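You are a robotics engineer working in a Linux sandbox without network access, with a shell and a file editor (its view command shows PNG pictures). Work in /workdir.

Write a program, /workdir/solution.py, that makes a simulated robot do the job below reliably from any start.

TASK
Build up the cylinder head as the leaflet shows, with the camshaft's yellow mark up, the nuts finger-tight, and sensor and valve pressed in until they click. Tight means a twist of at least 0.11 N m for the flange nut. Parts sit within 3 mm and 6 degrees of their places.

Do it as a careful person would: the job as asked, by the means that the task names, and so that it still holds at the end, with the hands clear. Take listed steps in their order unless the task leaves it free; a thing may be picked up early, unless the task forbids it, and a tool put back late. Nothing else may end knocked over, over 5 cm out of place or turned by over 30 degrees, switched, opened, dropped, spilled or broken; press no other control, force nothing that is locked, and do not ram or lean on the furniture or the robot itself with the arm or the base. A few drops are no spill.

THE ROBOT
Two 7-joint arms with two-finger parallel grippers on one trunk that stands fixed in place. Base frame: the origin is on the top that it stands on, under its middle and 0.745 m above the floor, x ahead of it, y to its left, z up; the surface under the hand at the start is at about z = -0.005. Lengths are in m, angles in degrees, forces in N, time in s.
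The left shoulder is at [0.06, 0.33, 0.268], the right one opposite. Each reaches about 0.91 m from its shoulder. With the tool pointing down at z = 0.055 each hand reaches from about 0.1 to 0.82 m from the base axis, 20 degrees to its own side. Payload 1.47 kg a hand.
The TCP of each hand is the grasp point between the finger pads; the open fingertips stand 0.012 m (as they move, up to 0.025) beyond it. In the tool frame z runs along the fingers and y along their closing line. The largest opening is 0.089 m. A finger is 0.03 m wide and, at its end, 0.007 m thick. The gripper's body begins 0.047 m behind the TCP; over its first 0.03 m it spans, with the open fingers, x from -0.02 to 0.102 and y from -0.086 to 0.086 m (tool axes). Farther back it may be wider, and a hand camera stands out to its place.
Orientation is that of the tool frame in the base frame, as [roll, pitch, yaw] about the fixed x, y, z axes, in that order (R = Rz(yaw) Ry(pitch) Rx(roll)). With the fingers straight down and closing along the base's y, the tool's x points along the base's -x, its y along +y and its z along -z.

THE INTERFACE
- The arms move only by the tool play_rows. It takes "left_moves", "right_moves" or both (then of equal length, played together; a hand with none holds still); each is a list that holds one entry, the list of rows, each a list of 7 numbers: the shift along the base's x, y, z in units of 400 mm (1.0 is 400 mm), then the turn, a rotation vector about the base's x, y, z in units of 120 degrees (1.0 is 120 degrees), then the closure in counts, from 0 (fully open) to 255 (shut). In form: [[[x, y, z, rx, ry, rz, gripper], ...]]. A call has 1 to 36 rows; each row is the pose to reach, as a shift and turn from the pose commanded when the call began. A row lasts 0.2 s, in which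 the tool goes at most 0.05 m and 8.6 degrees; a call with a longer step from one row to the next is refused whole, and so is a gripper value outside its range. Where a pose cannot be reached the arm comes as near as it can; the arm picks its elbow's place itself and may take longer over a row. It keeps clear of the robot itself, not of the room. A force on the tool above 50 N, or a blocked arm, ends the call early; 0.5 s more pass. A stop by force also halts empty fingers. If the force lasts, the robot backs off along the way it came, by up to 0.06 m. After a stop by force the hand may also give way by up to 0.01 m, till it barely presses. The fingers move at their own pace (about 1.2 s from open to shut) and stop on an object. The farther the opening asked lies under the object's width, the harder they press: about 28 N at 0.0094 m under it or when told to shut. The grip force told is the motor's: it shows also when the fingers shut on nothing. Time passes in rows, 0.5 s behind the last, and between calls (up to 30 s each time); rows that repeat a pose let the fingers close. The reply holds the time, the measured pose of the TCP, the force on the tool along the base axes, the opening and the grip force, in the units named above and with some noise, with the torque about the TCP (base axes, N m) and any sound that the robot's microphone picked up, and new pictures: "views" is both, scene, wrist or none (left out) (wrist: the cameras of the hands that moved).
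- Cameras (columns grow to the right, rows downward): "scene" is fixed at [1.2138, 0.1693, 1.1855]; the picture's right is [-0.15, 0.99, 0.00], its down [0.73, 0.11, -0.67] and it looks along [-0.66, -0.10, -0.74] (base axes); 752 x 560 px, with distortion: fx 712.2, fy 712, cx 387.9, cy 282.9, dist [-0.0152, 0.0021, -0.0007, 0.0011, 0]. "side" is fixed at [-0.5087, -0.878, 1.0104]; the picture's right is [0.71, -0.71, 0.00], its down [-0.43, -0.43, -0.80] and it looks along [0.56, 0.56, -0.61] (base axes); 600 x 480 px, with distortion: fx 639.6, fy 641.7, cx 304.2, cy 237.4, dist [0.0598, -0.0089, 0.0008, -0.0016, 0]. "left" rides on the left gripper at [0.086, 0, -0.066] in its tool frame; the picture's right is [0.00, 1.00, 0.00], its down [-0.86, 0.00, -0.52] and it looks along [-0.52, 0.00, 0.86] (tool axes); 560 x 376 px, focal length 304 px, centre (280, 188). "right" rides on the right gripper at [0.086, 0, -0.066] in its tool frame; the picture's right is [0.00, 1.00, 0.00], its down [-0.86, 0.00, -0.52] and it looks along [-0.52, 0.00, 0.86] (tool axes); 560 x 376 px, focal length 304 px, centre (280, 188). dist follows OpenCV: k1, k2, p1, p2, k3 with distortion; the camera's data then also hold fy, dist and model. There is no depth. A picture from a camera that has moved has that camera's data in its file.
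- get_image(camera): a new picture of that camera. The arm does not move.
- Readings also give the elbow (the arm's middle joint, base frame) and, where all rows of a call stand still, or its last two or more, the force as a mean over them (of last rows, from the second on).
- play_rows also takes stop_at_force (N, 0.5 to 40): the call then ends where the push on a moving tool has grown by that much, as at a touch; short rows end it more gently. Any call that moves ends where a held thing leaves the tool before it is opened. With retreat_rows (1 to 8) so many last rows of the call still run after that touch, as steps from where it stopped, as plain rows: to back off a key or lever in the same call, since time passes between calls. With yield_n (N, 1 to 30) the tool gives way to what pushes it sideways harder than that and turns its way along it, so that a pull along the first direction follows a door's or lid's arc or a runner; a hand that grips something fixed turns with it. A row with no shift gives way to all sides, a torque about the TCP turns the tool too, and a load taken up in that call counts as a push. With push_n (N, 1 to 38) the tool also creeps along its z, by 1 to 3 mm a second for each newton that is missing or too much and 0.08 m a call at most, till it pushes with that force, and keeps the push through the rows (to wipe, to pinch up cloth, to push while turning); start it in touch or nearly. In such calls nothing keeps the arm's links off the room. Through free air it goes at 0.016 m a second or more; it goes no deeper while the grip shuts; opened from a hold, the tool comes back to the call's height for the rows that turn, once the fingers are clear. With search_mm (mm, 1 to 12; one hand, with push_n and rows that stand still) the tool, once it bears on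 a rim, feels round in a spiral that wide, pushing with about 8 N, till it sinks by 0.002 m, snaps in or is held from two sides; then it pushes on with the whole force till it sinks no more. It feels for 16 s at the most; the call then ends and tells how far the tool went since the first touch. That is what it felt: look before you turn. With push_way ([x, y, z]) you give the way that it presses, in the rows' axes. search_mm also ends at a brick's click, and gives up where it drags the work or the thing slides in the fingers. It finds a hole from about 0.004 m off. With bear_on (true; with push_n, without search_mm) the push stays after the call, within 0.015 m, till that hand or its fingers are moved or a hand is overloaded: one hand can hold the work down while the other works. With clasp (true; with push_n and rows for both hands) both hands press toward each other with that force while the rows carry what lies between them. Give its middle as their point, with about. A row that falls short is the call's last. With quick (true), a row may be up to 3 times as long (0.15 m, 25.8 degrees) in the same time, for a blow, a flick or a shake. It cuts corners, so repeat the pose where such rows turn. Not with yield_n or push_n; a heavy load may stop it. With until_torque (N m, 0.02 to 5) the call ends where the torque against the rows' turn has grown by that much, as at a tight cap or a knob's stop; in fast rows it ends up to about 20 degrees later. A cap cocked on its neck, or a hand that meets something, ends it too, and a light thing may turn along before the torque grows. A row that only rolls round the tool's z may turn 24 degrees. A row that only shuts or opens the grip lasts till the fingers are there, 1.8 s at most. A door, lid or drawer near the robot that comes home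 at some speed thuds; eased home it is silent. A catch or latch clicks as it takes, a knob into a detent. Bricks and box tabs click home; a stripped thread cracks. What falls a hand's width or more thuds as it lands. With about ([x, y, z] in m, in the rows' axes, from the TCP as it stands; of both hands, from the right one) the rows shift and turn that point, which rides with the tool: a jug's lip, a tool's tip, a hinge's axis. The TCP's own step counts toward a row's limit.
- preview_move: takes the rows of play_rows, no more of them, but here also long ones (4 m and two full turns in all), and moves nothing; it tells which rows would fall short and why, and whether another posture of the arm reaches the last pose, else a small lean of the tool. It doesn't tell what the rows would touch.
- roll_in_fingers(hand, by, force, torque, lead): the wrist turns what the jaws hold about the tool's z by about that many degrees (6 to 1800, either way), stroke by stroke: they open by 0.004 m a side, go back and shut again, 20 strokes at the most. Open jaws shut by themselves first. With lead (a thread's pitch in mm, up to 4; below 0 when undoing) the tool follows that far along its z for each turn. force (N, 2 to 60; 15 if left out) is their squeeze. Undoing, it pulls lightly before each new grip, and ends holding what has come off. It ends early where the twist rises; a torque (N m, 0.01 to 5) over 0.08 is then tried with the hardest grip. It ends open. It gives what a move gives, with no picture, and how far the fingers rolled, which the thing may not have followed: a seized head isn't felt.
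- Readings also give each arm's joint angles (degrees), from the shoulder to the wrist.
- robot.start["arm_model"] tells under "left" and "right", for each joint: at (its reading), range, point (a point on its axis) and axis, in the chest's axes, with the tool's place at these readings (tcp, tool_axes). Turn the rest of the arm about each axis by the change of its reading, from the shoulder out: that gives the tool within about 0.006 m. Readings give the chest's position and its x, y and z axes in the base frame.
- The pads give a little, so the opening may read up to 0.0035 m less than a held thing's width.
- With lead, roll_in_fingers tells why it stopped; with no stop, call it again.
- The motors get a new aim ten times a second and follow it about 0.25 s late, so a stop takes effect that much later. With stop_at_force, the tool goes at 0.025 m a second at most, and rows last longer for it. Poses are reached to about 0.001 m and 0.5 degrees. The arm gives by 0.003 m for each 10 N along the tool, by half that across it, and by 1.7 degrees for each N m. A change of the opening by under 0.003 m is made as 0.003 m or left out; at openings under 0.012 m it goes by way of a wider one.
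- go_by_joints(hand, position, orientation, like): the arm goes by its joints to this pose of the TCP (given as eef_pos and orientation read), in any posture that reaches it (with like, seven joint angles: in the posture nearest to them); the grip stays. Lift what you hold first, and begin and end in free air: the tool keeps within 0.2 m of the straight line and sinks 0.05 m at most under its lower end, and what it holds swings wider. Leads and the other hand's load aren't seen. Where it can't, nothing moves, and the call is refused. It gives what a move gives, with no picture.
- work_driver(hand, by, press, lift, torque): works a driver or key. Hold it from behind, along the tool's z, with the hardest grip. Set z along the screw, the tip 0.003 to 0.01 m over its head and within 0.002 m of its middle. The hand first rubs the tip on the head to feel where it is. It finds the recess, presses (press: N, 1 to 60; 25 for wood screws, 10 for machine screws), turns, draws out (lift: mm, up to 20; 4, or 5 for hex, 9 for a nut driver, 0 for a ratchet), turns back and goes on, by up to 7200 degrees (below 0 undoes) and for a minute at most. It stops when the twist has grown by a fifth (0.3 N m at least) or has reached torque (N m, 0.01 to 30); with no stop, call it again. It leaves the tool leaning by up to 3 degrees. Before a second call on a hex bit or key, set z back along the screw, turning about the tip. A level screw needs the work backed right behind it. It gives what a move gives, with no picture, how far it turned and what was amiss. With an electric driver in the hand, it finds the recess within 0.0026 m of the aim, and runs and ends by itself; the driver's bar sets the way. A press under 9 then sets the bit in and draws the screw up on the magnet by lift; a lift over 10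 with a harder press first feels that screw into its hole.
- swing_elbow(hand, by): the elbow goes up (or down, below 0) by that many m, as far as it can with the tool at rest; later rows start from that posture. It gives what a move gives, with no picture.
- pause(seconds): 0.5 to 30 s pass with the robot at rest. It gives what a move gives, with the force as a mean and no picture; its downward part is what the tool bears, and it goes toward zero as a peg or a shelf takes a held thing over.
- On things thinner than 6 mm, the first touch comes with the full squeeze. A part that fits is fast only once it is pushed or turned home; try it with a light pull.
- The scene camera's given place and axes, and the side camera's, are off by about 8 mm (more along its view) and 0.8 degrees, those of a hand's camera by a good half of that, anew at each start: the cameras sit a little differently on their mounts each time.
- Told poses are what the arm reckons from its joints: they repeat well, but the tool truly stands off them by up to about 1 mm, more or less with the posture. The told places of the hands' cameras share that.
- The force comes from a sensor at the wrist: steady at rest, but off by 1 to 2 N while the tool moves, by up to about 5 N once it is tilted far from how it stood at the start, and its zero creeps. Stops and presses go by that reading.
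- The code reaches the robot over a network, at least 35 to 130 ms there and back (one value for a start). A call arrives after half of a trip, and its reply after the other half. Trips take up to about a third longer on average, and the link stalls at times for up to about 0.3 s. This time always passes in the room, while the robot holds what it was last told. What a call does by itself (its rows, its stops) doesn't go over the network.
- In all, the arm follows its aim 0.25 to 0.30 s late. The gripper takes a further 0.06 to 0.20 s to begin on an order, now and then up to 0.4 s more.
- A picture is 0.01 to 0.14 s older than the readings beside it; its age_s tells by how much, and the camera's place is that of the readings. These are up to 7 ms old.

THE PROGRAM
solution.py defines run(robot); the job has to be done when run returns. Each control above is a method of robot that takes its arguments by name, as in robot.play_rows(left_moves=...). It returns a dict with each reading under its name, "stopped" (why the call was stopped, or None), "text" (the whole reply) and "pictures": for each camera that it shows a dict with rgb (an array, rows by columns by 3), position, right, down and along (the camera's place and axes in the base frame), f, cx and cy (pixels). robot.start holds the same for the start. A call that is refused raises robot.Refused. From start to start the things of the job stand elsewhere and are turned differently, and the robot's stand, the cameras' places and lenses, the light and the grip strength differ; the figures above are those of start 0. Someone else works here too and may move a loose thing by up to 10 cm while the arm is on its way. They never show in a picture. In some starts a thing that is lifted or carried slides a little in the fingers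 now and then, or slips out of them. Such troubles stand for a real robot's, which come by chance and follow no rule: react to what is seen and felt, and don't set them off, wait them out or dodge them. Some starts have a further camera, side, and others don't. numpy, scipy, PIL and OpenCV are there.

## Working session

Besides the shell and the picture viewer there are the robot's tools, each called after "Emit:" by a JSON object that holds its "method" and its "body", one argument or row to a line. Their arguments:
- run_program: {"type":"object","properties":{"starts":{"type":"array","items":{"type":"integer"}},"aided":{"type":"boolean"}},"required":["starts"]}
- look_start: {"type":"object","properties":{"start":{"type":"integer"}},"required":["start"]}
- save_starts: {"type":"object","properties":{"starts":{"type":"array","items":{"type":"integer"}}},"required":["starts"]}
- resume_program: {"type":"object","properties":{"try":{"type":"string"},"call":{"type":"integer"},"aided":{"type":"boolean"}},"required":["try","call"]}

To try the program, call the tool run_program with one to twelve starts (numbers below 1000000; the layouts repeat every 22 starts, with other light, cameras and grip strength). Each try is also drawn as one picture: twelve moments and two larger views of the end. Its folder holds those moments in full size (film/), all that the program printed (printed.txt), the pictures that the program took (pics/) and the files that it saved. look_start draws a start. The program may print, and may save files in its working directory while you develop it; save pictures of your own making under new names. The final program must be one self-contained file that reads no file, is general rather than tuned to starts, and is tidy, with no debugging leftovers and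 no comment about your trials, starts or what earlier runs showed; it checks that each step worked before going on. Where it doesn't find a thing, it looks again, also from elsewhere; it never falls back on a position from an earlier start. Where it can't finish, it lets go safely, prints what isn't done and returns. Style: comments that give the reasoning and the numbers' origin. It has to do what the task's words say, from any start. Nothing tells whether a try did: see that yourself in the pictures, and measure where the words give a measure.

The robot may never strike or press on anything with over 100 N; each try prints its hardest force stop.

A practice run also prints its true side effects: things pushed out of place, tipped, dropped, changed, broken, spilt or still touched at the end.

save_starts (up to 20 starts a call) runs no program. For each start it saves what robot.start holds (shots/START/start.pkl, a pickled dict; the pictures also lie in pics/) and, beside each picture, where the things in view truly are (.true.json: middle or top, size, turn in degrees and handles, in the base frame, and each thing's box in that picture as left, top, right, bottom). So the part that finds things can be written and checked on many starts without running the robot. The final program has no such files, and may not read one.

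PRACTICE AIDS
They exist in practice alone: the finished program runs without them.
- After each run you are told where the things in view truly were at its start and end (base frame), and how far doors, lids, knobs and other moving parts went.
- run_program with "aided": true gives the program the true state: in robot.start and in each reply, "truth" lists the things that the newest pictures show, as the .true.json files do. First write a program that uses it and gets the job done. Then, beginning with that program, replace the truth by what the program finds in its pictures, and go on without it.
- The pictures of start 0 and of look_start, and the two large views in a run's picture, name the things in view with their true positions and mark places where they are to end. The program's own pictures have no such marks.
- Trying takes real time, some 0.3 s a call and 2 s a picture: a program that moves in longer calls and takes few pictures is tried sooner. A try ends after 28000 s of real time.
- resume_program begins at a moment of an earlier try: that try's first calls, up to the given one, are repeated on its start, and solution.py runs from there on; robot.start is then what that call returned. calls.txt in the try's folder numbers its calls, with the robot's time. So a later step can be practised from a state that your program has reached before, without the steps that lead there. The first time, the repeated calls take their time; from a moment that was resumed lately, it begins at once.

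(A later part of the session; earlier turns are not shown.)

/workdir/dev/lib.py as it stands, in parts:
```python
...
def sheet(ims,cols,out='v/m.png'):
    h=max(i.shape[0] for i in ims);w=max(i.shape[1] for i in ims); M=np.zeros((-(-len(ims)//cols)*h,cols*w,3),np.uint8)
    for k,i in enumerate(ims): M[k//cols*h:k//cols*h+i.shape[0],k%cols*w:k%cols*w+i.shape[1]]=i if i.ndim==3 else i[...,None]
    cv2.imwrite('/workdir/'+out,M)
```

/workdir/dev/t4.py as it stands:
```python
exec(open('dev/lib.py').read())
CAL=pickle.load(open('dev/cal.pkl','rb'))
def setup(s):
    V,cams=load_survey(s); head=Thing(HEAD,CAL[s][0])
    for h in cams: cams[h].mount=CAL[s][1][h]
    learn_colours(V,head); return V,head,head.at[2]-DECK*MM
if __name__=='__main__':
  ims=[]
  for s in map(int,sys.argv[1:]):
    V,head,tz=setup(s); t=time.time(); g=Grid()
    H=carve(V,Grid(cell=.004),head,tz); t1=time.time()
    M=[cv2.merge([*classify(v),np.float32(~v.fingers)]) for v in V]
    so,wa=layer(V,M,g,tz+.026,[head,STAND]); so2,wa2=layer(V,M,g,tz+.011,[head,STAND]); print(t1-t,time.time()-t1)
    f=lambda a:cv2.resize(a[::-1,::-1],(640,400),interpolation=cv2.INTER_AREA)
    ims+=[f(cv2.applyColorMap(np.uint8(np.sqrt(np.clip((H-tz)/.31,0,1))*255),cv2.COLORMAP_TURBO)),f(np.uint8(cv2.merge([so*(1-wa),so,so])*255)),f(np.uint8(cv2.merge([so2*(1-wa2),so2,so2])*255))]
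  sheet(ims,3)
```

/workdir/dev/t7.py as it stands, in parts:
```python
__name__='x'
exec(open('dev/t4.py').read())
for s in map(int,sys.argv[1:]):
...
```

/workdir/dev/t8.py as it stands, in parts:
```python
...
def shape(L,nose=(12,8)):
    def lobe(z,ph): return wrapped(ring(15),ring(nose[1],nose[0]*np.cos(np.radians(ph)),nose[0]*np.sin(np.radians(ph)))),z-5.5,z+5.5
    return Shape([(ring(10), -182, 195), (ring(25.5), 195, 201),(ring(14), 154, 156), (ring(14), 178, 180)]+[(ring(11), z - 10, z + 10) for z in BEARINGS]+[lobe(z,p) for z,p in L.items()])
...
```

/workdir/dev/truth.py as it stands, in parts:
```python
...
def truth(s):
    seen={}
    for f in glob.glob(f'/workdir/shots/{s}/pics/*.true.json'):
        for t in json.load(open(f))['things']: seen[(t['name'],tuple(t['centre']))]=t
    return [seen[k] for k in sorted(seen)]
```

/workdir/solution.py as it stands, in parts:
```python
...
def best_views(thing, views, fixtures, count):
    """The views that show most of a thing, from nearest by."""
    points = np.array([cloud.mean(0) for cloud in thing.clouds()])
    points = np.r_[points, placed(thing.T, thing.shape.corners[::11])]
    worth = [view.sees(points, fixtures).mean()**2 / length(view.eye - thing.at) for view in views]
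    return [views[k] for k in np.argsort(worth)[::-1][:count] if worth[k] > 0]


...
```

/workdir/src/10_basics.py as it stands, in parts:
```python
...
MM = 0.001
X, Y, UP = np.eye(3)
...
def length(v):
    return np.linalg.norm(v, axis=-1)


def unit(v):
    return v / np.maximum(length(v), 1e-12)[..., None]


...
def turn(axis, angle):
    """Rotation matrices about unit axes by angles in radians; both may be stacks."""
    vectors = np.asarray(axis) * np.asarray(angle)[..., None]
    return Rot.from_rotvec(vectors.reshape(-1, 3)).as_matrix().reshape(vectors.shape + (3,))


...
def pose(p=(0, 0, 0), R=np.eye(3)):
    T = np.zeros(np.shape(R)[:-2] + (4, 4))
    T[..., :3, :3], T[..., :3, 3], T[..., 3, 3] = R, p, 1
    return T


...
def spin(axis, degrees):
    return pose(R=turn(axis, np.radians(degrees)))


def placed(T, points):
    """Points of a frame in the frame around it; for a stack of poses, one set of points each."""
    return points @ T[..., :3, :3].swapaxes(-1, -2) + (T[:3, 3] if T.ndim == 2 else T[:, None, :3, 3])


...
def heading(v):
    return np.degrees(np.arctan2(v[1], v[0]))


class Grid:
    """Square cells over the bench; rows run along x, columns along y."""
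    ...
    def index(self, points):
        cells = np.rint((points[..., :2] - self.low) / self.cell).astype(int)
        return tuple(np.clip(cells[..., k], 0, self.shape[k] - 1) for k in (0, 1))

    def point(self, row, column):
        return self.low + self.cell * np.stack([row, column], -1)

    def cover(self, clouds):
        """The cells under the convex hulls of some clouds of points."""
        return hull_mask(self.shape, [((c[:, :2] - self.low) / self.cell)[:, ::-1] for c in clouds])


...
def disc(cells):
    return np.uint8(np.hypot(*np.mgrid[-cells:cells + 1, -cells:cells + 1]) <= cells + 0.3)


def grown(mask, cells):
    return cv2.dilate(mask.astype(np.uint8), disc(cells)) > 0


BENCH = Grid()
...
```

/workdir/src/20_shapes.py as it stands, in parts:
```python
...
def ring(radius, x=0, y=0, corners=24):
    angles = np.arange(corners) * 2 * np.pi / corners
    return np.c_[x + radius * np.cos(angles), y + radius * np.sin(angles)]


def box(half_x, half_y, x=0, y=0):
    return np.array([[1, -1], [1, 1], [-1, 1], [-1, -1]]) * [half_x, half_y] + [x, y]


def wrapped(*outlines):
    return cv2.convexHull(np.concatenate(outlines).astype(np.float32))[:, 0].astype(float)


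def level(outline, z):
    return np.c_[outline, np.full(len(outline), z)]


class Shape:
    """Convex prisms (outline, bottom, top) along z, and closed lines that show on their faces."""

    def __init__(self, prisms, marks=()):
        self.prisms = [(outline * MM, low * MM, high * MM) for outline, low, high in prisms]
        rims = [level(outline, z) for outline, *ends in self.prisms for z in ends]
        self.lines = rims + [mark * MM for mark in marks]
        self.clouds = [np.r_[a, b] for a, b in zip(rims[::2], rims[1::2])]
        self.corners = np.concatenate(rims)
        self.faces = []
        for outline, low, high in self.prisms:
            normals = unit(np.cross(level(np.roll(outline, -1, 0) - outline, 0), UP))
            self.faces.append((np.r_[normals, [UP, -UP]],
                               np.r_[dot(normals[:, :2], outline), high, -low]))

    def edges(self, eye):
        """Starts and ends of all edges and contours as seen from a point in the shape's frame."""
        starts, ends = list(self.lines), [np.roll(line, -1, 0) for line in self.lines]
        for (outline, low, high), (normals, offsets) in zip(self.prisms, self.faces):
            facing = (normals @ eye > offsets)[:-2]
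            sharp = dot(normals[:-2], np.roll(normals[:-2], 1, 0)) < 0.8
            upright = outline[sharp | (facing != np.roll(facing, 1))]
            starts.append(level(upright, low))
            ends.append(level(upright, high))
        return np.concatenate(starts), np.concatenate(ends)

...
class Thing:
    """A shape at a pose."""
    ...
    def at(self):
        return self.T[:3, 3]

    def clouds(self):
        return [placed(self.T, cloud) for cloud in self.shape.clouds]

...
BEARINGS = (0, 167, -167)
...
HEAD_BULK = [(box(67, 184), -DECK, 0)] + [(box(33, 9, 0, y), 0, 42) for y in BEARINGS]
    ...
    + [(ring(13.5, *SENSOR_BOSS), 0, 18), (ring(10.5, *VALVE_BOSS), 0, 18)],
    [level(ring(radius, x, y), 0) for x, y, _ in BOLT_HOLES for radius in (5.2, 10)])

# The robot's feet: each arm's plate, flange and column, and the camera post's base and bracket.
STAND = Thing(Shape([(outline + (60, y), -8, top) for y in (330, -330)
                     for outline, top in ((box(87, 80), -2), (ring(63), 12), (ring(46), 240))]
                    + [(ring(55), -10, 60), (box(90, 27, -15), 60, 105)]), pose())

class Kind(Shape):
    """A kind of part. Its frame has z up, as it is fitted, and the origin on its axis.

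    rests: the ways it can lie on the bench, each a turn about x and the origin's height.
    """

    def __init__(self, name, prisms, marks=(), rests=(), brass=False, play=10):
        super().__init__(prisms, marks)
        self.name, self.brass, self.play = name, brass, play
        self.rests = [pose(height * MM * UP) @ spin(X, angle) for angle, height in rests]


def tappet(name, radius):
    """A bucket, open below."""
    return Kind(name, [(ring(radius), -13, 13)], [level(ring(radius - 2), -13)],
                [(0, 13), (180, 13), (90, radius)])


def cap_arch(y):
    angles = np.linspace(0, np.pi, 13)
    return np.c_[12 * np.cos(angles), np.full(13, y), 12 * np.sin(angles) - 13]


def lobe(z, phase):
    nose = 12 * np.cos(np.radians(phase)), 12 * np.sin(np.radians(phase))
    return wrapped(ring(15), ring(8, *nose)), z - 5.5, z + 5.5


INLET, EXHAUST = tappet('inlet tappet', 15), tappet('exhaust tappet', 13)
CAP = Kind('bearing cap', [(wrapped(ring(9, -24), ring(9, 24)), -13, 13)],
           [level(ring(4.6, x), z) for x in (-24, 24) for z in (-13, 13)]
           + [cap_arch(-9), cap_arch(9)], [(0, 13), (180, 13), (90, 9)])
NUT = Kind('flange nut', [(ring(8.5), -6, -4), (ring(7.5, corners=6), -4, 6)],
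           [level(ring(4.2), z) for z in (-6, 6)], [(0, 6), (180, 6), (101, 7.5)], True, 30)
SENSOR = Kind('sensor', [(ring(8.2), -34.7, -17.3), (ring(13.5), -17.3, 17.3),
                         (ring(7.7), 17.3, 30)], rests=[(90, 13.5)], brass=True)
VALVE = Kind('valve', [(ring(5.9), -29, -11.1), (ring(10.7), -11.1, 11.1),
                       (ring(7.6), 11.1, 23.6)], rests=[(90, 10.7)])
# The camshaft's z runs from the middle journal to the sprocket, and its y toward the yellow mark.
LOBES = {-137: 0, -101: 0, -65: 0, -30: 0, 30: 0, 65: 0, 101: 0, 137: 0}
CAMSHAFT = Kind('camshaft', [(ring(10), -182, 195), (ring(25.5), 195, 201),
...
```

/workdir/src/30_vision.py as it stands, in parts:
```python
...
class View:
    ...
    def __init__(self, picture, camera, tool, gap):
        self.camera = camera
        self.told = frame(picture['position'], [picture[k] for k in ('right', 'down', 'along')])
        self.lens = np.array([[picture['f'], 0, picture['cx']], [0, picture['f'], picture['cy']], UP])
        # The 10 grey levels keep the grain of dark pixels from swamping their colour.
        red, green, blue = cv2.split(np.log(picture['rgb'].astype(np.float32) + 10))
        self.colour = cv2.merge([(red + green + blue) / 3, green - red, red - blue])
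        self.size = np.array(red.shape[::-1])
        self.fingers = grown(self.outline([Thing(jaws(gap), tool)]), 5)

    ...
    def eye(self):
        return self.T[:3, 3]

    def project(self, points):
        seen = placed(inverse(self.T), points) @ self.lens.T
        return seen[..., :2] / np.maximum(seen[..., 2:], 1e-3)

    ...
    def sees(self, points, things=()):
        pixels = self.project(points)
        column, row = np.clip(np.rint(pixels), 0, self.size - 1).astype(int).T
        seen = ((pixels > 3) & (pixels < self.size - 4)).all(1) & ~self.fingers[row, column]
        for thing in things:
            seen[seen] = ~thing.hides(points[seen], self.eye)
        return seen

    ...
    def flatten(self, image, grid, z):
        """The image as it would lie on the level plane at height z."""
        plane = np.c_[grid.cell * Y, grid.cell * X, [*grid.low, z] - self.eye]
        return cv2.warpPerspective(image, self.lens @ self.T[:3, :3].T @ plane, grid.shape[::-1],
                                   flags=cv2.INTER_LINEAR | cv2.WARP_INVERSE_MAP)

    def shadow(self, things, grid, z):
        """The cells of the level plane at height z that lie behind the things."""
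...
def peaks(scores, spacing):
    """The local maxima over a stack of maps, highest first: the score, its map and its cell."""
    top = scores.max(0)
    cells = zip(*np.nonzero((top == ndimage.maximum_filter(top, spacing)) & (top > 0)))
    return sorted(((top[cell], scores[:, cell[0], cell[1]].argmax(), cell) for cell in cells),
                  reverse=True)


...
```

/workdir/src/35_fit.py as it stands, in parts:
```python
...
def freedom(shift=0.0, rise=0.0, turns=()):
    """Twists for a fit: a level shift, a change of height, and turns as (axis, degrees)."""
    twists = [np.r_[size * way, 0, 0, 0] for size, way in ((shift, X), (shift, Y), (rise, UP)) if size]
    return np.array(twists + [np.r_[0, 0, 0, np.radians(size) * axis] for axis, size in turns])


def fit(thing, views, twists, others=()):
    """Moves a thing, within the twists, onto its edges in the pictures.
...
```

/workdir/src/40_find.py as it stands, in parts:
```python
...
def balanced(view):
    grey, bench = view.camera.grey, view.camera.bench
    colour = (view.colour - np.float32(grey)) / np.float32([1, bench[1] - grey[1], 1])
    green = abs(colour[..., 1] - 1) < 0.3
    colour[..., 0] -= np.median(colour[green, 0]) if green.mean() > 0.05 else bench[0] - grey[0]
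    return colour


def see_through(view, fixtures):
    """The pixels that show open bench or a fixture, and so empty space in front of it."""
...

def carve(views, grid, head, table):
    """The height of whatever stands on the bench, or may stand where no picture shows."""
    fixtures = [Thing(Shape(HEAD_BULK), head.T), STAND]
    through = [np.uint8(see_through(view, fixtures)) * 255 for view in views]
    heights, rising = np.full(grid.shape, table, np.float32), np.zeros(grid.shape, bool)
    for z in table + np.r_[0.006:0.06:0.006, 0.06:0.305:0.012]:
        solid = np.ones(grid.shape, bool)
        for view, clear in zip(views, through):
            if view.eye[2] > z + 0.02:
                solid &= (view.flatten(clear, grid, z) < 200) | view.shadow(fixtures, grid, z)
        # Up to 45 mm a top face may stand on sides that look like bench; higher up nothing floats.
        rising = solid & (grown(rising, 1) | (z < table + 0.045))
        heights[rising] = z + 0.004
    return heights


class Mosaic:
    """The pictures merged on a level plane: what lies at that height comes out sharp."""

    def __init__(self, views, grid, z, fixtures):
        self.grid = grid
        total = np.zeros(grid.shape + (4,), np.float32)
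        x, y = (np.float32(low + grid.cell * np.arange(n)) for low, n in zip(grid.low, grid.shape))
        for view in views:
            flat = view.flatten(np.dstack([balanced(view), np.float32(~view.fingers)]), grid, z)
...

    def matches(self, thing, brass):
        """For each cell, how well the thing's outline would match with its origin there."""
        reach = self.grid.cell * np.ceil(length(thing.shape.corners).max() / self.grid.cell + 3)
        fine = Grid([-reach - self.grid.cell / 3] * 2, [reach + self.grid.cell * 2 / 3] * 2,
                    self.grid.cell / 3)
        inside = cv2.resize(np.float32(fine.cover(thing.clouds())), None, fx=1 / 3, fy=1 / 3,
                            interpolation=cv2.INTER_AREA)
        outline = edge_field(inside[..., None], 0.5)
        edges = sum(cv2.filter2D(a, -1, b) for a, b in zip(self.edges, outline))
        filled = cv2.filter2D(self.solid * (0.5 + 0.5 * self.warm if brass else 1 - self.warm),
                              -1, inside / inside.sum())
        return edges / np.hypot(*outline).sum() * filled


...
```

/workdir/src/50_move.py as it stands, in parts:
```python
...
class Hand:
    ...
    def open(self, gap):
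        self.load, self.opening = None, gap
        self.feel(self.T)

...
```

View /workdir/v/m.png

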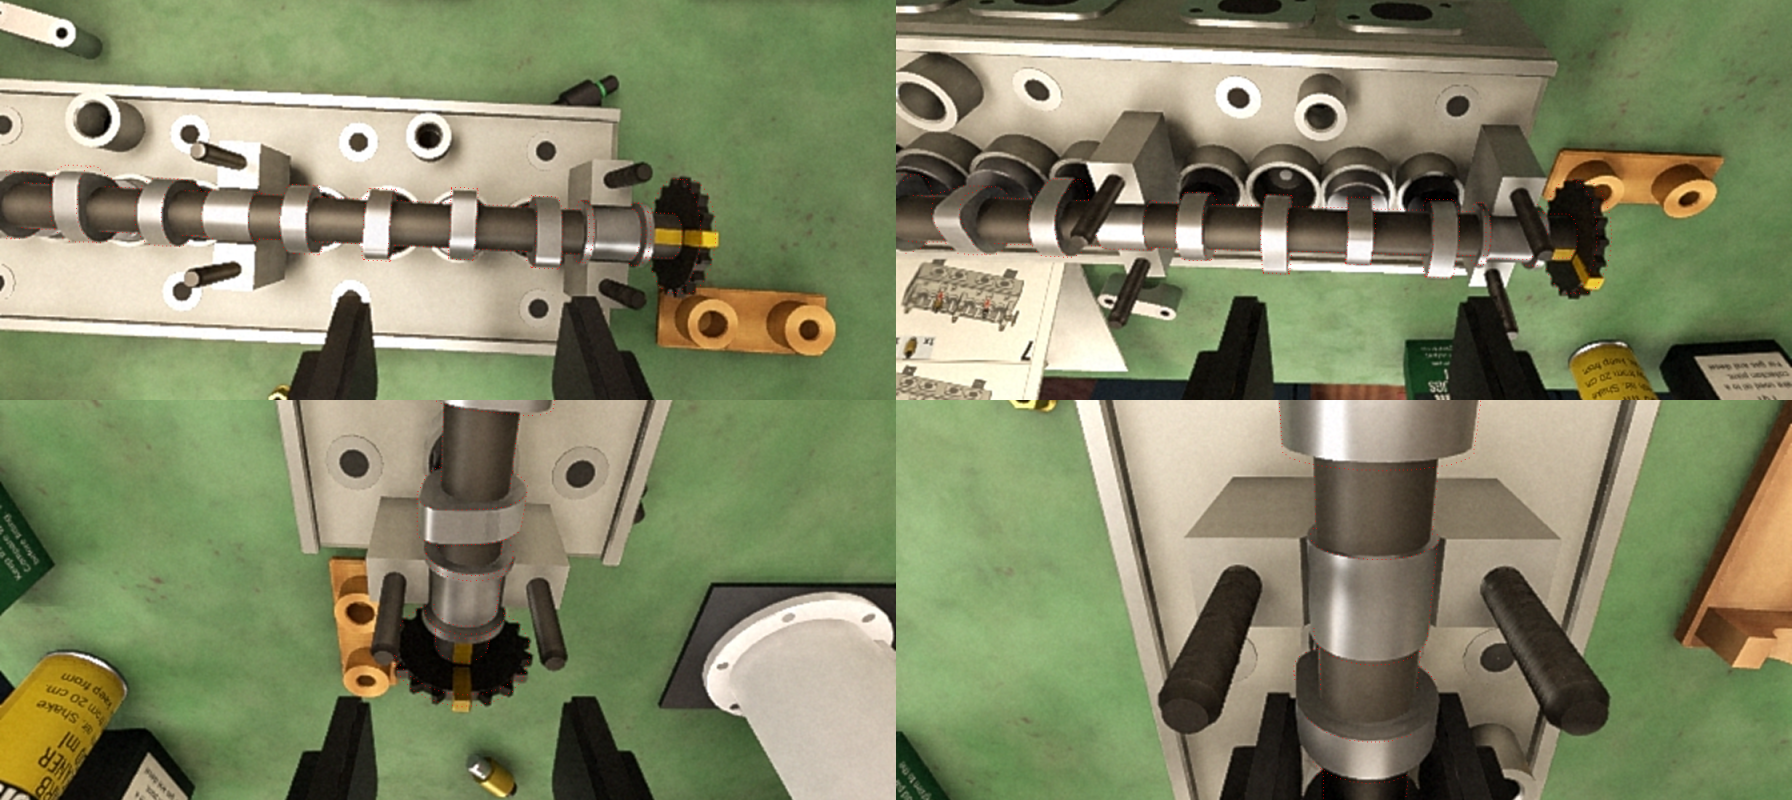

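```bash
cd /workdir; python - <<'E'
p='/workdir/src/20_shapes.py'; s=open(p).read()
a=s.index('class Kind')
s=s[:a]+'''class Kind(Shape):
    """A kind of part. Its frame has z up, as it is fitted, and the origin on its axis.

    rests: the ways it can lie, the usual one first; each a turn about x and the origin's height.
    spans: the directions along which the jaws can close on it, each with its width.
    """

    def __init__(self, name, prisms, marks, rests, spans, brass=False):
        super().__init__(prisms, marks)
        self.name, self.brass = name, brass
        self.rests = [pose(height * MM * UP) @ spin(X, angle) for angle, height in rests]
        self.spans = [(direction, width * MM) for direction, width in spans]


def around(width, angles):
    return [(turn(UP, np.radians(angle)) @ X, width) for angle in angles]


def tappet(name, radius):
    """A bucket, open below, with a chamfer round its top."""
    return Kind(name, [(ring(radius), -13, 12.3)],
                [level(ring(radius - 0.7), 13), level(ring(radius - 2), -13)],
                [(0, 13), (90, radius), (180, 13)], around(2 * radius, range(0, 180, 15)) + [(UP, 26)])


def plug(name, radii, ends, brass):
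    """Spigot, body and connector, one on the other."""
    return Kind(name, list(zip(map(ring, radii), ends, ends[1:])), [], [(90, radii[1])],
                [(X, 2 * radii[1]), (UP, ends[-1] - ends[0])], brass)


def cap_arch(y):
    angles = np.linspace(0, np.pi, 13)
    return np.c_[12 * np.cos(angles), np.full(13, y), 12 * np.sin(angles) - 13]


def lobe(z, phase):
    nose = 14 * np.cos(np.radians(phase)), 14 * np.sin(np.radians(phase))
    return wrapped(ring(15), ring(6, *nose)), z - 5.5, z + 5.5


INLET, EXHAUST = tappet('inlet tappet', 15), tappet('exhaust tappet', 13)
CAP = Kind('bearing cap', [(wrapped(ring(9, -24), ring(9, 24)), -13, 13)],
           [level(ring(4.6, x), z) for x in (-24, 24) for z in (-13, 13)] + [cap_arch(-9), cap_arch(9)],
           [(0, 13), (90, 9), (180, 13)], [(Y, 18), (UP, 26), (X, 66)])
NUT = Kind('flange nut', [(ring(8.5), -6, -4), (ring(7.5, corners=6), -4, 6)],
           [level(ring(4.2), z) for z in (-6, 6)], [(0, 6), (101, 7.5), (180, 6)],
           around(13, (30, 90, 150)) + [(X, 17)], brass=True)
SENSOR = plug('sensor', (8.2, 13.5, 7.7), (-34.7, -17.3, 17.3, 30), brass=True)
VALVE = plug('valve', (5.9, 10.7, 7.6), (-29, -11.1, 11.1, 23.6), brass=False)
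# The camshaft's z runs from the middle journal to the sprocket, and its y toward the yellow mark.
LOBES = {-137: 225, -101: 315, -65: 45, -30: 315, 30: 225, 65: 135, 101: 45, 137: 135}
CAMSHAFT = Kind('camshaft', [(ring(10), -182, 195), (ring(25.5), 195, 201),
                             (ring(14), 154, 156), (ring(14), 178, 180)]
                + [(ring(11), z - 10, z + 10) for z in BEARINGS]
                + [lobe(z, phase) for z, phase in LOBES.items()], [], [(90, 30)], [(X, 30)])


'''
s=s.replace('''and closed lines that show on their faces."""''','''and lines that show on their faces."""''')
s=s.replace('''        self.lines = rims + [mark * MM for mark in marks]
''','''        self.lines = [closed(rim) for rim in rims] + [mark * MM for mark in marks]
''')
s=s.replace("starts, ends = list(self.lines), [np.roll(line, -1, 0) for line in self.lines]","starts, ends = [line[:-1] for line in self.lines], [line[1:] for line in self.lines]")
s=s.replace('''class Shape:''','''def closed(line):
    return np.r_[line, line[:1]]


def circle(radius, z, x=0, y=0):
    return closed(level(ring(radius, x, y), z))


class Shape:''')
s=s.replace("level(ring(radius, x, y), 0) for x, y, _","circle(radius, 0, x, y) for x, y, _")
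s=s.replace("[level(ring(radius - 0.7), 13), level(ring(radius - 2), -13)]","[circle(radius - 0.7, 13), circle(radius - 2, -13)]")
s=s.replace("level(ring(4.6, x), z) for","circle(4.6, z, x) for").replace("level(ring(4.2), z) for","circle(4.2, z) for")
open(p,'w').write(s)
p='/workdir/src/40_find.py'; s=open(p).read()
s=s.replace("rising = solid & (grown(rising, 1) | (z < table + 0.045))","rising = solid & (rising | (z < table + 0.045))")
open(p,'w').write(s)
E
cat > dev/t9.py <<'E'
__name__='x'
exec(open('dev/t4.py').read())
ims=[]
for s in map(int,sys.argv[1:]):
    V,head,tz=setup(s); H=carve(V,Grid(cell=.004),head,tz)-tz
    im=cv2.applyColorMap(np.uint8(np.clip(H/.2,0,1)*255),cv2.COLORMAP_TURBO)[::-1,::-1]; ims.append(cv2.resize(im,None,fx=1.5,fy=1.5,interpolation=cv2.INTER_NEAREST))
bar=cv2.applyColorMap(np.uint8(np.linspace(0,255,200)[None].repeat(10,0)),cv2.COLORMAP_TURBO); bar[:,::20]=0; ims[0][-10:,:200]=bar
sheet(ims,2)
E
python dev/t9.py 100 103 106 111 115 116
```

```text
(no output)
```

View /workdir/v/m.png

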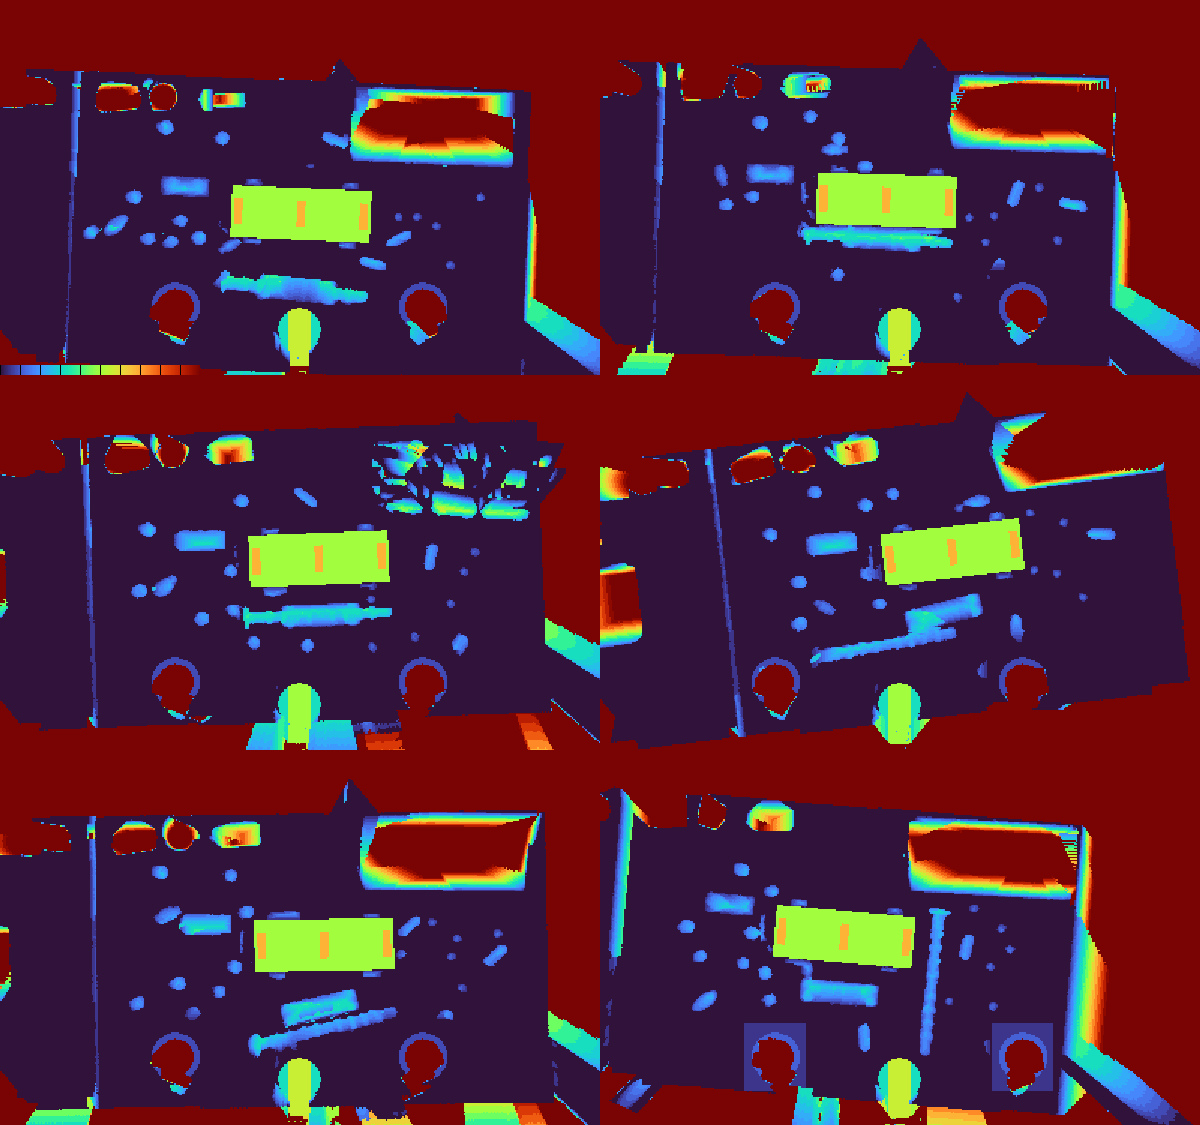

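```bash
cd /workdir; cat > /tmp/a.py <<'E'
__name__='x'
exec(open('dev/t4.py').read())
ims=[]
for s,P in ((106,[(.55,-.3,.08),(.62,-.35,.14),(.6,-.45,.12)]),(100,[(.60,.2,.04),(.63,.2,.04),(.61,.24,.04)]),(103,[(.65,.24,.04),(.66,.27,.04)])):
    V,head,tz=setup(s); P=np.array(P); fx=[Thing(Shape(HEAD_BULK), head.T), STAND]; n=0
    for v in V:
        m=see_through(v,fx); ok=v.sees(P,fx); u=np.rint(v.project(P[ok])).astype(int)
        if m[u[:,1],u[:,0]].any():
            print(s,v.name[-7:],balanced(v)[u[:,1],u[:,0]][m[u[:,1],u[:,0]]].round(2).tolist(),(v.camera.bench-v.camera.grey).round(2))
            im=v.rgb[...,::-1].copy(); im[m&~(cv2.erode(np.uint8(m),disc(1))>0)]=(0,0,255); n+=1
            if n<=3-(s==103): ims.append(cv2.resize(im,None,fx=.75,fy=.75,interpolation=cv2.INTER_AREA))
sheet(ims,3)
E
python /tmp/a.py
```

```text
106 v19.png [[0.5099999904632568, 0.6100000143051147, -0.18000000715255737]] [-0.26  0.19 -0.08]
100 v07.png [[0.009999999776482582, 1.0700000524520874, -0.07999999821186066]] [-0.33  0.2   0.04]
```

View /workdir/v/m.png

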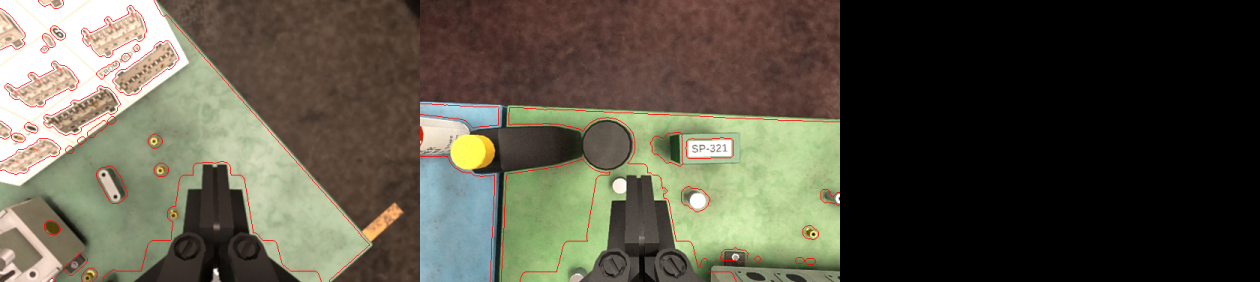

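```bash
cd /workdir; python - <<'E'
p='/workdir/src/30_vision.py'; s=open(p).read()
s=s.replace('''        self.size = np.array(red.shape[::-1])
''','''        self.size, self.burnt_out = np.array(red.shape[::-1]), picture['rgb'][..., 0] > 248
''')
open(p,'w').write(s)
p='/workdir/src/40_find.py'; s=open(p).read()
s=s.replace('''    green = abs(colour[..., 1] - 1) < 0.3
''','''    colour[view.burnt_out, 1] = 0
    green = abs(colour[..., 1] - 1) < 0.3
''')
a=s.index('def carve'); b=s.index('class Mosaic')
s=s[:a]+'''def carve(views, head, floor):
    """How high things stand on the bench, or may stand where no picture shows; and the bench's extent."""
    grid, fixtures = Grid(cell=2 * BENCH.cell), [Thing(Shape(HEAD_BULK), head.T), STAND]
    through = [np.uint8(see_through(view, fixtures)) * 255 for view in views]
    heights, rising = np.zeros(grid.shape, np.float32), True
    for height in np.r_[0.006:0.06:0.006, 0.06:0.305:0.012]:
        z, solid = floor + height, np.ones(grid.shape, bool)
        for view, clear in zip(views, through):
            if view.eye[2] > z + 0.02:
                solid &= (view.flatten(clear, grid, z) < 200) | view.shadow(fixtures, grid, z)
        # Up to 45 mm a top face may stand on sides that look like bench; higher up nothing floats.
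        rising = solid & (rising | (height < 0.045))
        heights[rising] = height + 0.004
    heights = np.kron(heights, np.ones((2, 2), np.float32))
    wide_open = grown(~grown(heights > 0, 15), 12)
    extent = BENCH.cover([BENCH.point(*np.nonzero(wide_open))])
    # No picture shows what is behind the columns, and the hands do not go there.
    unseen = Thing(Shape([(box(90, 700, -40), 0, 0)]), pose())
    known = grown(BENCH.cover(head.clouds() + STAND.clouds()[2:] + unseen.clouds()), 3)
    return heights * (extent & ~known), extent


'''+s[b:]
open(p,'w').write(s)
p='/workdir/src/20_shapes.py'; s=open(p).read()
a=s.index("# The robot's feet"); b=s.index('class Kind')
s=s[:a]+'''# The robot's feet are the arms' flanges and the camera post's base and bracket. With the arms'
# columns and the flat plates under them, they make its stand.
FOOT_PRISMS = [(ring(63, 60, 330), -8, 12), (ring(63, 60, -330), -8, 12),
               (ring(55), -10, 60), (box(90, 27, -15), 60, 105)]
FEET = Thing(Shape(FOOT_PRISMS), pose())
STAND = Thing(Shape(FOOT_PRISMS + [(outline + (60, y), -8, top) for y in (330, -330)
                                   for outline, top in ((box(87, 80), -2), (ring(46), 240))]), pose())


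'''+s[b:]
open(p,'w').write(s)
E
sed -i 's/STAND.clouds()\[2:\]/FEET.clouds()/' src/40_find.py
cat > src/45_parts.py <<'E'
def best_views(thing, views, fixtures, count=3):
    """The views that show most of a thing, from nearest by."""
    points = placed(thing.T, thing.shape.corners[::7])
    worth = {}
    for view in sorted(views, key=lambda view: length(view.eye - thing.at)):
        share = view.sees(points, fixtures).mean()
        if share:
            worth[view] = share**2 / length(view.eye - thing.at)
        if len(worth) > 2 * count:
            break
    return sorted(worth, key=worth.get, reverse=True)[:count]


def is_round(part):
    """Whether a part looks the same from all sides, as it stands."""
    return part.shape in (INLET, EXHAUST) and abs(part.T[2, 2]) > 0.9


def leeway(part, shift):
    """The twists within which a part that lies still is fitted."""
    if part.shape is CAMSHAFT:
        return freedom(shift, shift, [(UP, 300 * shift), (unit(np.cross(UP, part.T[:3, 2])), 300 * shift)])
    return freedom(shift, 0, [] if is_round(part) else [(UP, 30 if part.shape is NUT else 10)])


def find_camshaft(views, floor, fixtures):
    """It lies on its cradle with its axis 39 mm up, or on the bench, tipped by the sprocket."""
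    mosaic = Mosaic(views, Grid(cell=0.003), floor + 0.03, fixtures)
    yaws = range(0, 180, 2)
    scores = np.array([mosaic.matches(Thing(CAMSHAFT, spin(UP, yaw) @ spin(X, 90))) for yaw in yaws])
    guesses = []
    for (_, best, cell), flip, (height, pitch) in itertools.product(
            peaks(scores, 7)[:4], (0, 180), ((0.039, 0), (0.020, 2))):
        shaft = Thing(CAMSHAFT, pose([*mosaic.grid.point(*cell), floor + height])
                      @ spin(UP, yaws[best] + flip) @ spin(X, 90 - pitch))
        share, _ = fit(shaft, best_views(shaft, views, fixtures), leeway(shaft, 0.006), fixtures)
        guesses.append((share, shaft))
    share, shaft = max(guesses, key=lambda guess: guess[0])
    shaft.info = sorted(round(g[0], 2) for g in guesses)[::-1][:5], [g[1] for g in guesses].index(shaft) // 4
    return [shaft] if share > 0.45 else []


def find_parts(kinds, views, grid, floor, fixtures, taken):
    """Small parts that lie on a level surface, outside the cells that are taken; the surest first."""
    low, high = (Mosaic(views, grid, floor + height, fixtures) for height in (0.011, 0.026))
    free = ~taken[BENCH.index(grid.point(*np.indices(grid.shape)))]
    guesses = []
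    for kind, rest in ((kind, rest) for kind in kinds for rest in kind.rests):
        on_end = abs(rest[2, 2]) > 0.9
        mosaic = high if on_end and kind is not NUT else low
        yaws = [0] if on_end and kind is not CAP else range(0, 180 if on_end else 360, 15)
        scores = free * np.array([mosaic.matches(Thing(kind, spin(UP, yaw) @ rest)) for yaw in yaws])
        usual = rest is kind.rests[0]
        for (match, best, cell), flip in itertools.product(peaks(scores, 9)[:18 if usual else 4],
                                                           [0] if on_end else [0, 180]):
            part = Thing(kind, pose([*grid.point(*cell), floor]) @ spin(UP, yaws[best] + flip) @ rest)
            seen_in = best_views(part, views, fixtures)
            share, visible = fit(part, seen_in, leeway(part, 0.004), fixtures)
            # Any clutter bears out some 30 % of a shape's edges; long outlines prove more.
            size = visible / sum((1 / length(view.eye - part.at) for view in seen_in), 1e-9)
            part.info = (share, match, size)
            guesses.append(((share - 0.3) * np.sqrt(size) * match * (1 if usual else 0.7), part))
    found, taken = [], taken.copy()
    for evidence, part in sorted(guesses, key=lambda guess: -guess[0]):
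        cells = BENCH.cover(part.clouds())
        part.evidence = evidence
        if evidence > 0.1 and taken[cells].mean() < 0.25:
            found.append(part)
            taken |= cells
    return found


E
python - <<'E'
p='/workdir/src/40_find.py'; s=open(p).read()
s=s.replace("def matches(self, thing, brass):","def matches(self, thing):").replace("""        filled = cv2.filter2D(self.solid * (0.5 + 0.5 * self.warm if brass else 1 - self.warm),
                              -1, inside / inside.sum())
        return edges / np.hypot(*outline).sum() * filled""","""        tint = 0.5 + 0.5 * self.warm if thing.shape.brass else 1 - self.warm
        filled = cv2.filter2D(self.solid * tint, -1, inside / inside.sum())
        return np.float32(edges / np.hypot(*outline).sum() * filled)""")
open(p,'w').write(s)
E
cat > dev/t7.py <<'E'
__name__='x'
exec(open('dev/t4.py').read())
KINDS=(INLET,EXHAUST,CAP,NUT,SENSOR,VALVE)
for s in map(int,sys.argv[1:]):
    V,head,tz=setup(s); t=time.time(); H,ext=carve(V,head,tz); t1=time.time()
    C=find_camshaft(V,tz,[head,STAND]); t2=time.time()
    taken=~ext|grown(H>.09,8)|BENCH.cover([c for th in [head,FEET]+C for c in th.clouds()])
    P=find_parts(KINDS,V,Grid((-.04,-.7),(.74,.76)),tz,[head,STAND],taken); print('start',s,np.round([t1-t,t2-t1,time.time()-t2],1))
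    T=truth(s%100); c=[t for t in T if t['name']=='camshaft'][0]
    for k in C: print(' cam',((placed(k.T,[0,0,.0095])-c['centre'])*1000).round(1),round(heading(k.T[:,2]),1),c['turn'] if 'turn' in c else c,k.info)
    for kind in KINDS:
        o=[]
        for p in P:
          if p.shape is kind:
            t=min(T,key=lambda t:length(p.at-t['centre'])); d=length(p.at-t['centre'])
            o.append(f"{p.evidence:.1f}/{p.info[0]:.2f}"+('' if abs(p.T[2,2]-kind.rests[0][2,2])<.1 else '~')+((f'({d*1000:.0f})' if t['name']==kind.name else '!'+t['name']) if d<.015 else f'[{p.at[0]:.2f},{p.at[1]:.2f}]'))
        print(' ',kind.name[:7],' '.join(o))
E
python dev/t7.py 100 102 106 & python dev/t7.py 103 111 115 116 > /tmp/o2; wait; cat /tmp/o2
```

```text
start 100 [ 1.2  4.5 11.8]
 cam [0.6 0.5 0.8] 84.0 {'name': 'camshaft', 'centre': [0.108, 0.014, 0.034], 'size': [0.383, 0.053, 0.054], 'yaw': -96.0, 'tilt': 0, 'foot_top_z': [0.007, 0.061]} ([np.float64(0.52), np.float64(0.42), np.float64(0.39), np.float64(0.34), np.float64(0.21)], 0)
  inlet t 3.9/0.79(1) 3.6/0.74(1) 3.4/0.69(1) 3.2/0.68(1)
  exhaust 2.4/0.68(1) 2.4/0.72(1) 2.0/0.65(1) 1.9/0.61(1)
  bearing 2.7/0.61(1) 2.6/0.56(1) 2.5/0.58(1)
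  flange  1.7/0.62(1) 1.6/0.55[0.27,-0.37] 1.5/0.63[0.30,-0.26] 1.4/0.56(1) 1.3/0.65(1) 0.8/0.47(1) 0.2/0.37[0.22,-0.13]
  sensor 0.8/0.48[0.28,0.49]
  valve 1.5/0.64[0.22,0.18]
start 102 [ 1.   4.8 12. ]
 cam [-0.5 -1.  -1. ] -101.3 {'name': 'camshaft', 'centre': [0.136, -0.015, 0.013], 'size': [0.383, 0.053, 0.054], 'yaw': 79.0, 'tilt': 4, 'foot_top_z': [-0.023, 0.048]} ([np.float64(0.62), np.float64(0.46), np.float64(0.45), np.float64(0.39), np.float64(0.36)], 0)
  inlet t 3.6/0.76(2) 3.1/0.67(2) 3.1/0.66(1) 3.1/0.68(1)
  exhaust 3.2/0.78(1) 2.7/0.72(1) 2.6/0.74(1) 2.5/0.71(1) 0.2/0.37[0.33,-0.02]
  bearing 4.1/0.82(1) 4.0/0.78(1) 2.8/0.67(1) 0.2/0.41~[0.01,-0.39] 0.1/0.35~[0.13,0.30] 0.1/0.34~[0.06,-0.54]
  flange  2.3/0.73(1) 2.2/0.68[0.29,-0.21] 2.1/0.69(1) 1.9/0.68[0.31,-0.07] 1.8/0.64(1) 1.6/0.58(1) 0.3/0.40~[0.43,0.31] 0.2/0.39[-0.03,0.31]
  sensor 1.1/0.52[0.50,0.42]
  valve 1.4/0.64[0.52,0.21]
start 106 [ 1.1  4.8 11.1]
 cam [ 0.   1.8 -0.2] 92.5 {'name': 'camshaft', 'centre': [0.238, -0.05, 0.039], 'size': [0.383, 0.053, 0.054], 'yaw': -88.0, 'tilt': 0, 'foot_top_z': [0.012, 0.066], 'box': [97, 0, 450, 30]} ([np.float64(0.5), np.float64(0.44), np.float64(0.29), np.float64(0.28), np.float64(0.27)], 0)
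  inlet t 2.6/0.61(1) 2.4/0.61(0) 2.4/0.61(1) 2.2/0.59(1)
  exhaust 1.7/0.58(0) 1.6/0.58(1) 1.4/0.54(1) 1.2/0.50(0) 0.1/0.33[-0.01,-0.36]
  bearing 2.4/0.59(1) 2.1/0.55(1) 1.8/0.53(1)
  flange  1.4/0.54(0) 1.4/0.51(2) 1.0/0.54[0.28,-0.19] 1.0/0.51[0.41,-0.47] 0.6/0.47(2) 0.6/0.45(2)
  sensor 0.8/0.46[0.31,0.36]
  valve 0.4/0.39[0.30,0.07]
start 103 [ 1.2  4.8 12. ]
 cam [0.5 1.  0.8] 86.4 {'name': 'camshaft', 'centre': [0.242, 0.055, 0.034], 'size': [0.383, 0.053, 0.054], 'yaw': -94.0, 'tilt': 0, 'foot_top_z': [0.007, 0.061], 'box': [0, 0, 294, 54]} ([np.float64(0.58), np.float64(0.47), np.float64(0.37), np.float64(0.3), np.float64(0.15)], 0)
  inlet t 3.5/0.73(1) 2.7/0.65(1) 1.9/0.54(0) 1.7/0.56(1)
  exhaust 2.9/0.75(1) 2.8/0.73(1) 2.7/0.69(0) 2.2/0.68(1)
  bearing 1.6/0.49(2) 1.6/0.47(1) 1.2/0.43(1) 0.2/0.43~[-0.01,0.36]
  flange  1.3/0.52(1) 1.0/0.50[0.38,-0.37] 1.0/0.52[0.30,-0.19] 0.9/0.48(1) 0.9/0.50(1) 0.6/0.49(1) 0.2/0.37[0.26,-0.09]
  sensor 1.0/0.50[0.48,0.17]
  valve 1.4/0.62[0.41,0.47] 0.1/0.33[0.27,0.17]
start 111 [ 1.   4.5 11.6]
 cam [-0.6  1.8 -0.5] 100.0 {'name': 'camshaft', 'centre': [0.158, 0.041, 0.018], 'size': [0.383, 0.053, 0.054], 'yaw': -80.0, 'tilt': 4, 'foot_top_z': [-0.017, 0.054]} ([np.float64(0.61), np.float64(0.38), np.float64(0.38), np.float64(0.33), np.float64(0.31)], 0)
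  inlet t 3.7/0.75(1) 3.1/0.67(0) 3.1/0.69(1) 2.9/0.63(1)
  exhaust 3.1/0.77(0) 3.0/0.79(1) 2.9/0.77(1) 2.6/0.72(1)
  bearing 3.1/0.65(1) 2.5/0.58(2) 2.3/0.59(1) 0.2/0.43~[-0.01,0.36]
  flange  2.2/0.66(1) 2.1/0.66(1) 2.0/0.68(1) 1.6/0.63(2) 1.6/0.60[0.49,-0.44] 0.7/0.48[0.29,-0.49] 0.2/0.37[0.31,-0.02] 0.1/0.34[0.35,-0.28]
  sensor 0.7/0.49[0.54,-0.21]
  valve 1.3/0.57[0.26,0.20] 0.1/0.35[0.50,-0.26]
start 115 [ 1.   4.7 11. ]
 cam [0.5 1.  0.4] 103.7 {'name': 'camshaft', 'centre': [0.135, -0.069, 0.016], 'size': [0.383, 0.053, 0.054], 'yaw': -76.0, 'tilt': 4, 'foot_top_z': [-0.02, 0.051]} ([np.float64(0.6), np.float64(0.41), np.float64(0.33), np.float64(0.22), np.float64(0.12)], 0)
  inlet t 3.2/0.70(1) 3.0/0.66(1) 3.0/0.66(1) 2.7/0.61(0) 0.5/0.54~[-0.01,-0.34]
  exhaust 2.9/0.74(0) 2.7/0.75(0) 2.4/0.74(1) 2.3/0.75(1)
  bearing 3.5/0.66(0) 3.2/0.70(2) 3.0/0.66(1)
  flange  2.3/0.64(0) 1.7/0.62[0.33,-0.41] 1.6/0.62(2) 1.6/0.62[0.39,-0.53] 1.4/0.55(1) 1.0/0.51(0) 0.2/0.37[0.28,0.06]
  sensor 1.1/0.55[0.44,0.35] 0.1/0.34[0.22,-0.14]
  valve 1.1/0.57[0.44,0.03]
start 116 [ 0.9  3.6 11. ]
 cam [ 1.1  0.6 -0. ] -6.1 {'name': 'camshaft', 'centre': [0.26, -0.088, 0.011], 'size': [0.383, 0.053, 0.054], 'yaw': 174.0, 'tilt': 4, 'foot_top_z': [-0.025, 0.046], 'box': [0, 108, 17, 132]} ([np.float64(0.55), np.float64(0.36), np.float64(0.33), np.float64(0.32), np.float64(0.28)], 0)
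  inlet t 2.3/0.56(1) 2.3/0.56(1) 2.2/0.57(0) 2.1/0.56(0)
  exhaust 2.1/0.62(1) 1.9/0.58(0) 1.7/0.58(1) 1.7/0.55(0)
  bearing 2.6/0.56(1) 2.1/0.53(1) 1.9/0.56(2) 0.1/0.37~[-0.01,0.36]
  flange  2.1/0.65(1) 1.6/0.61(1) 1.2/0.58(1) 1.2/0.50(1) 1.1/0.53[0.19,-0.25] 0.6/0.46[0.30,-0.24]
  sensor 0.6/0.49[0.21,0.52]
  valve 0.8/0.48[0.30,0.25]
```

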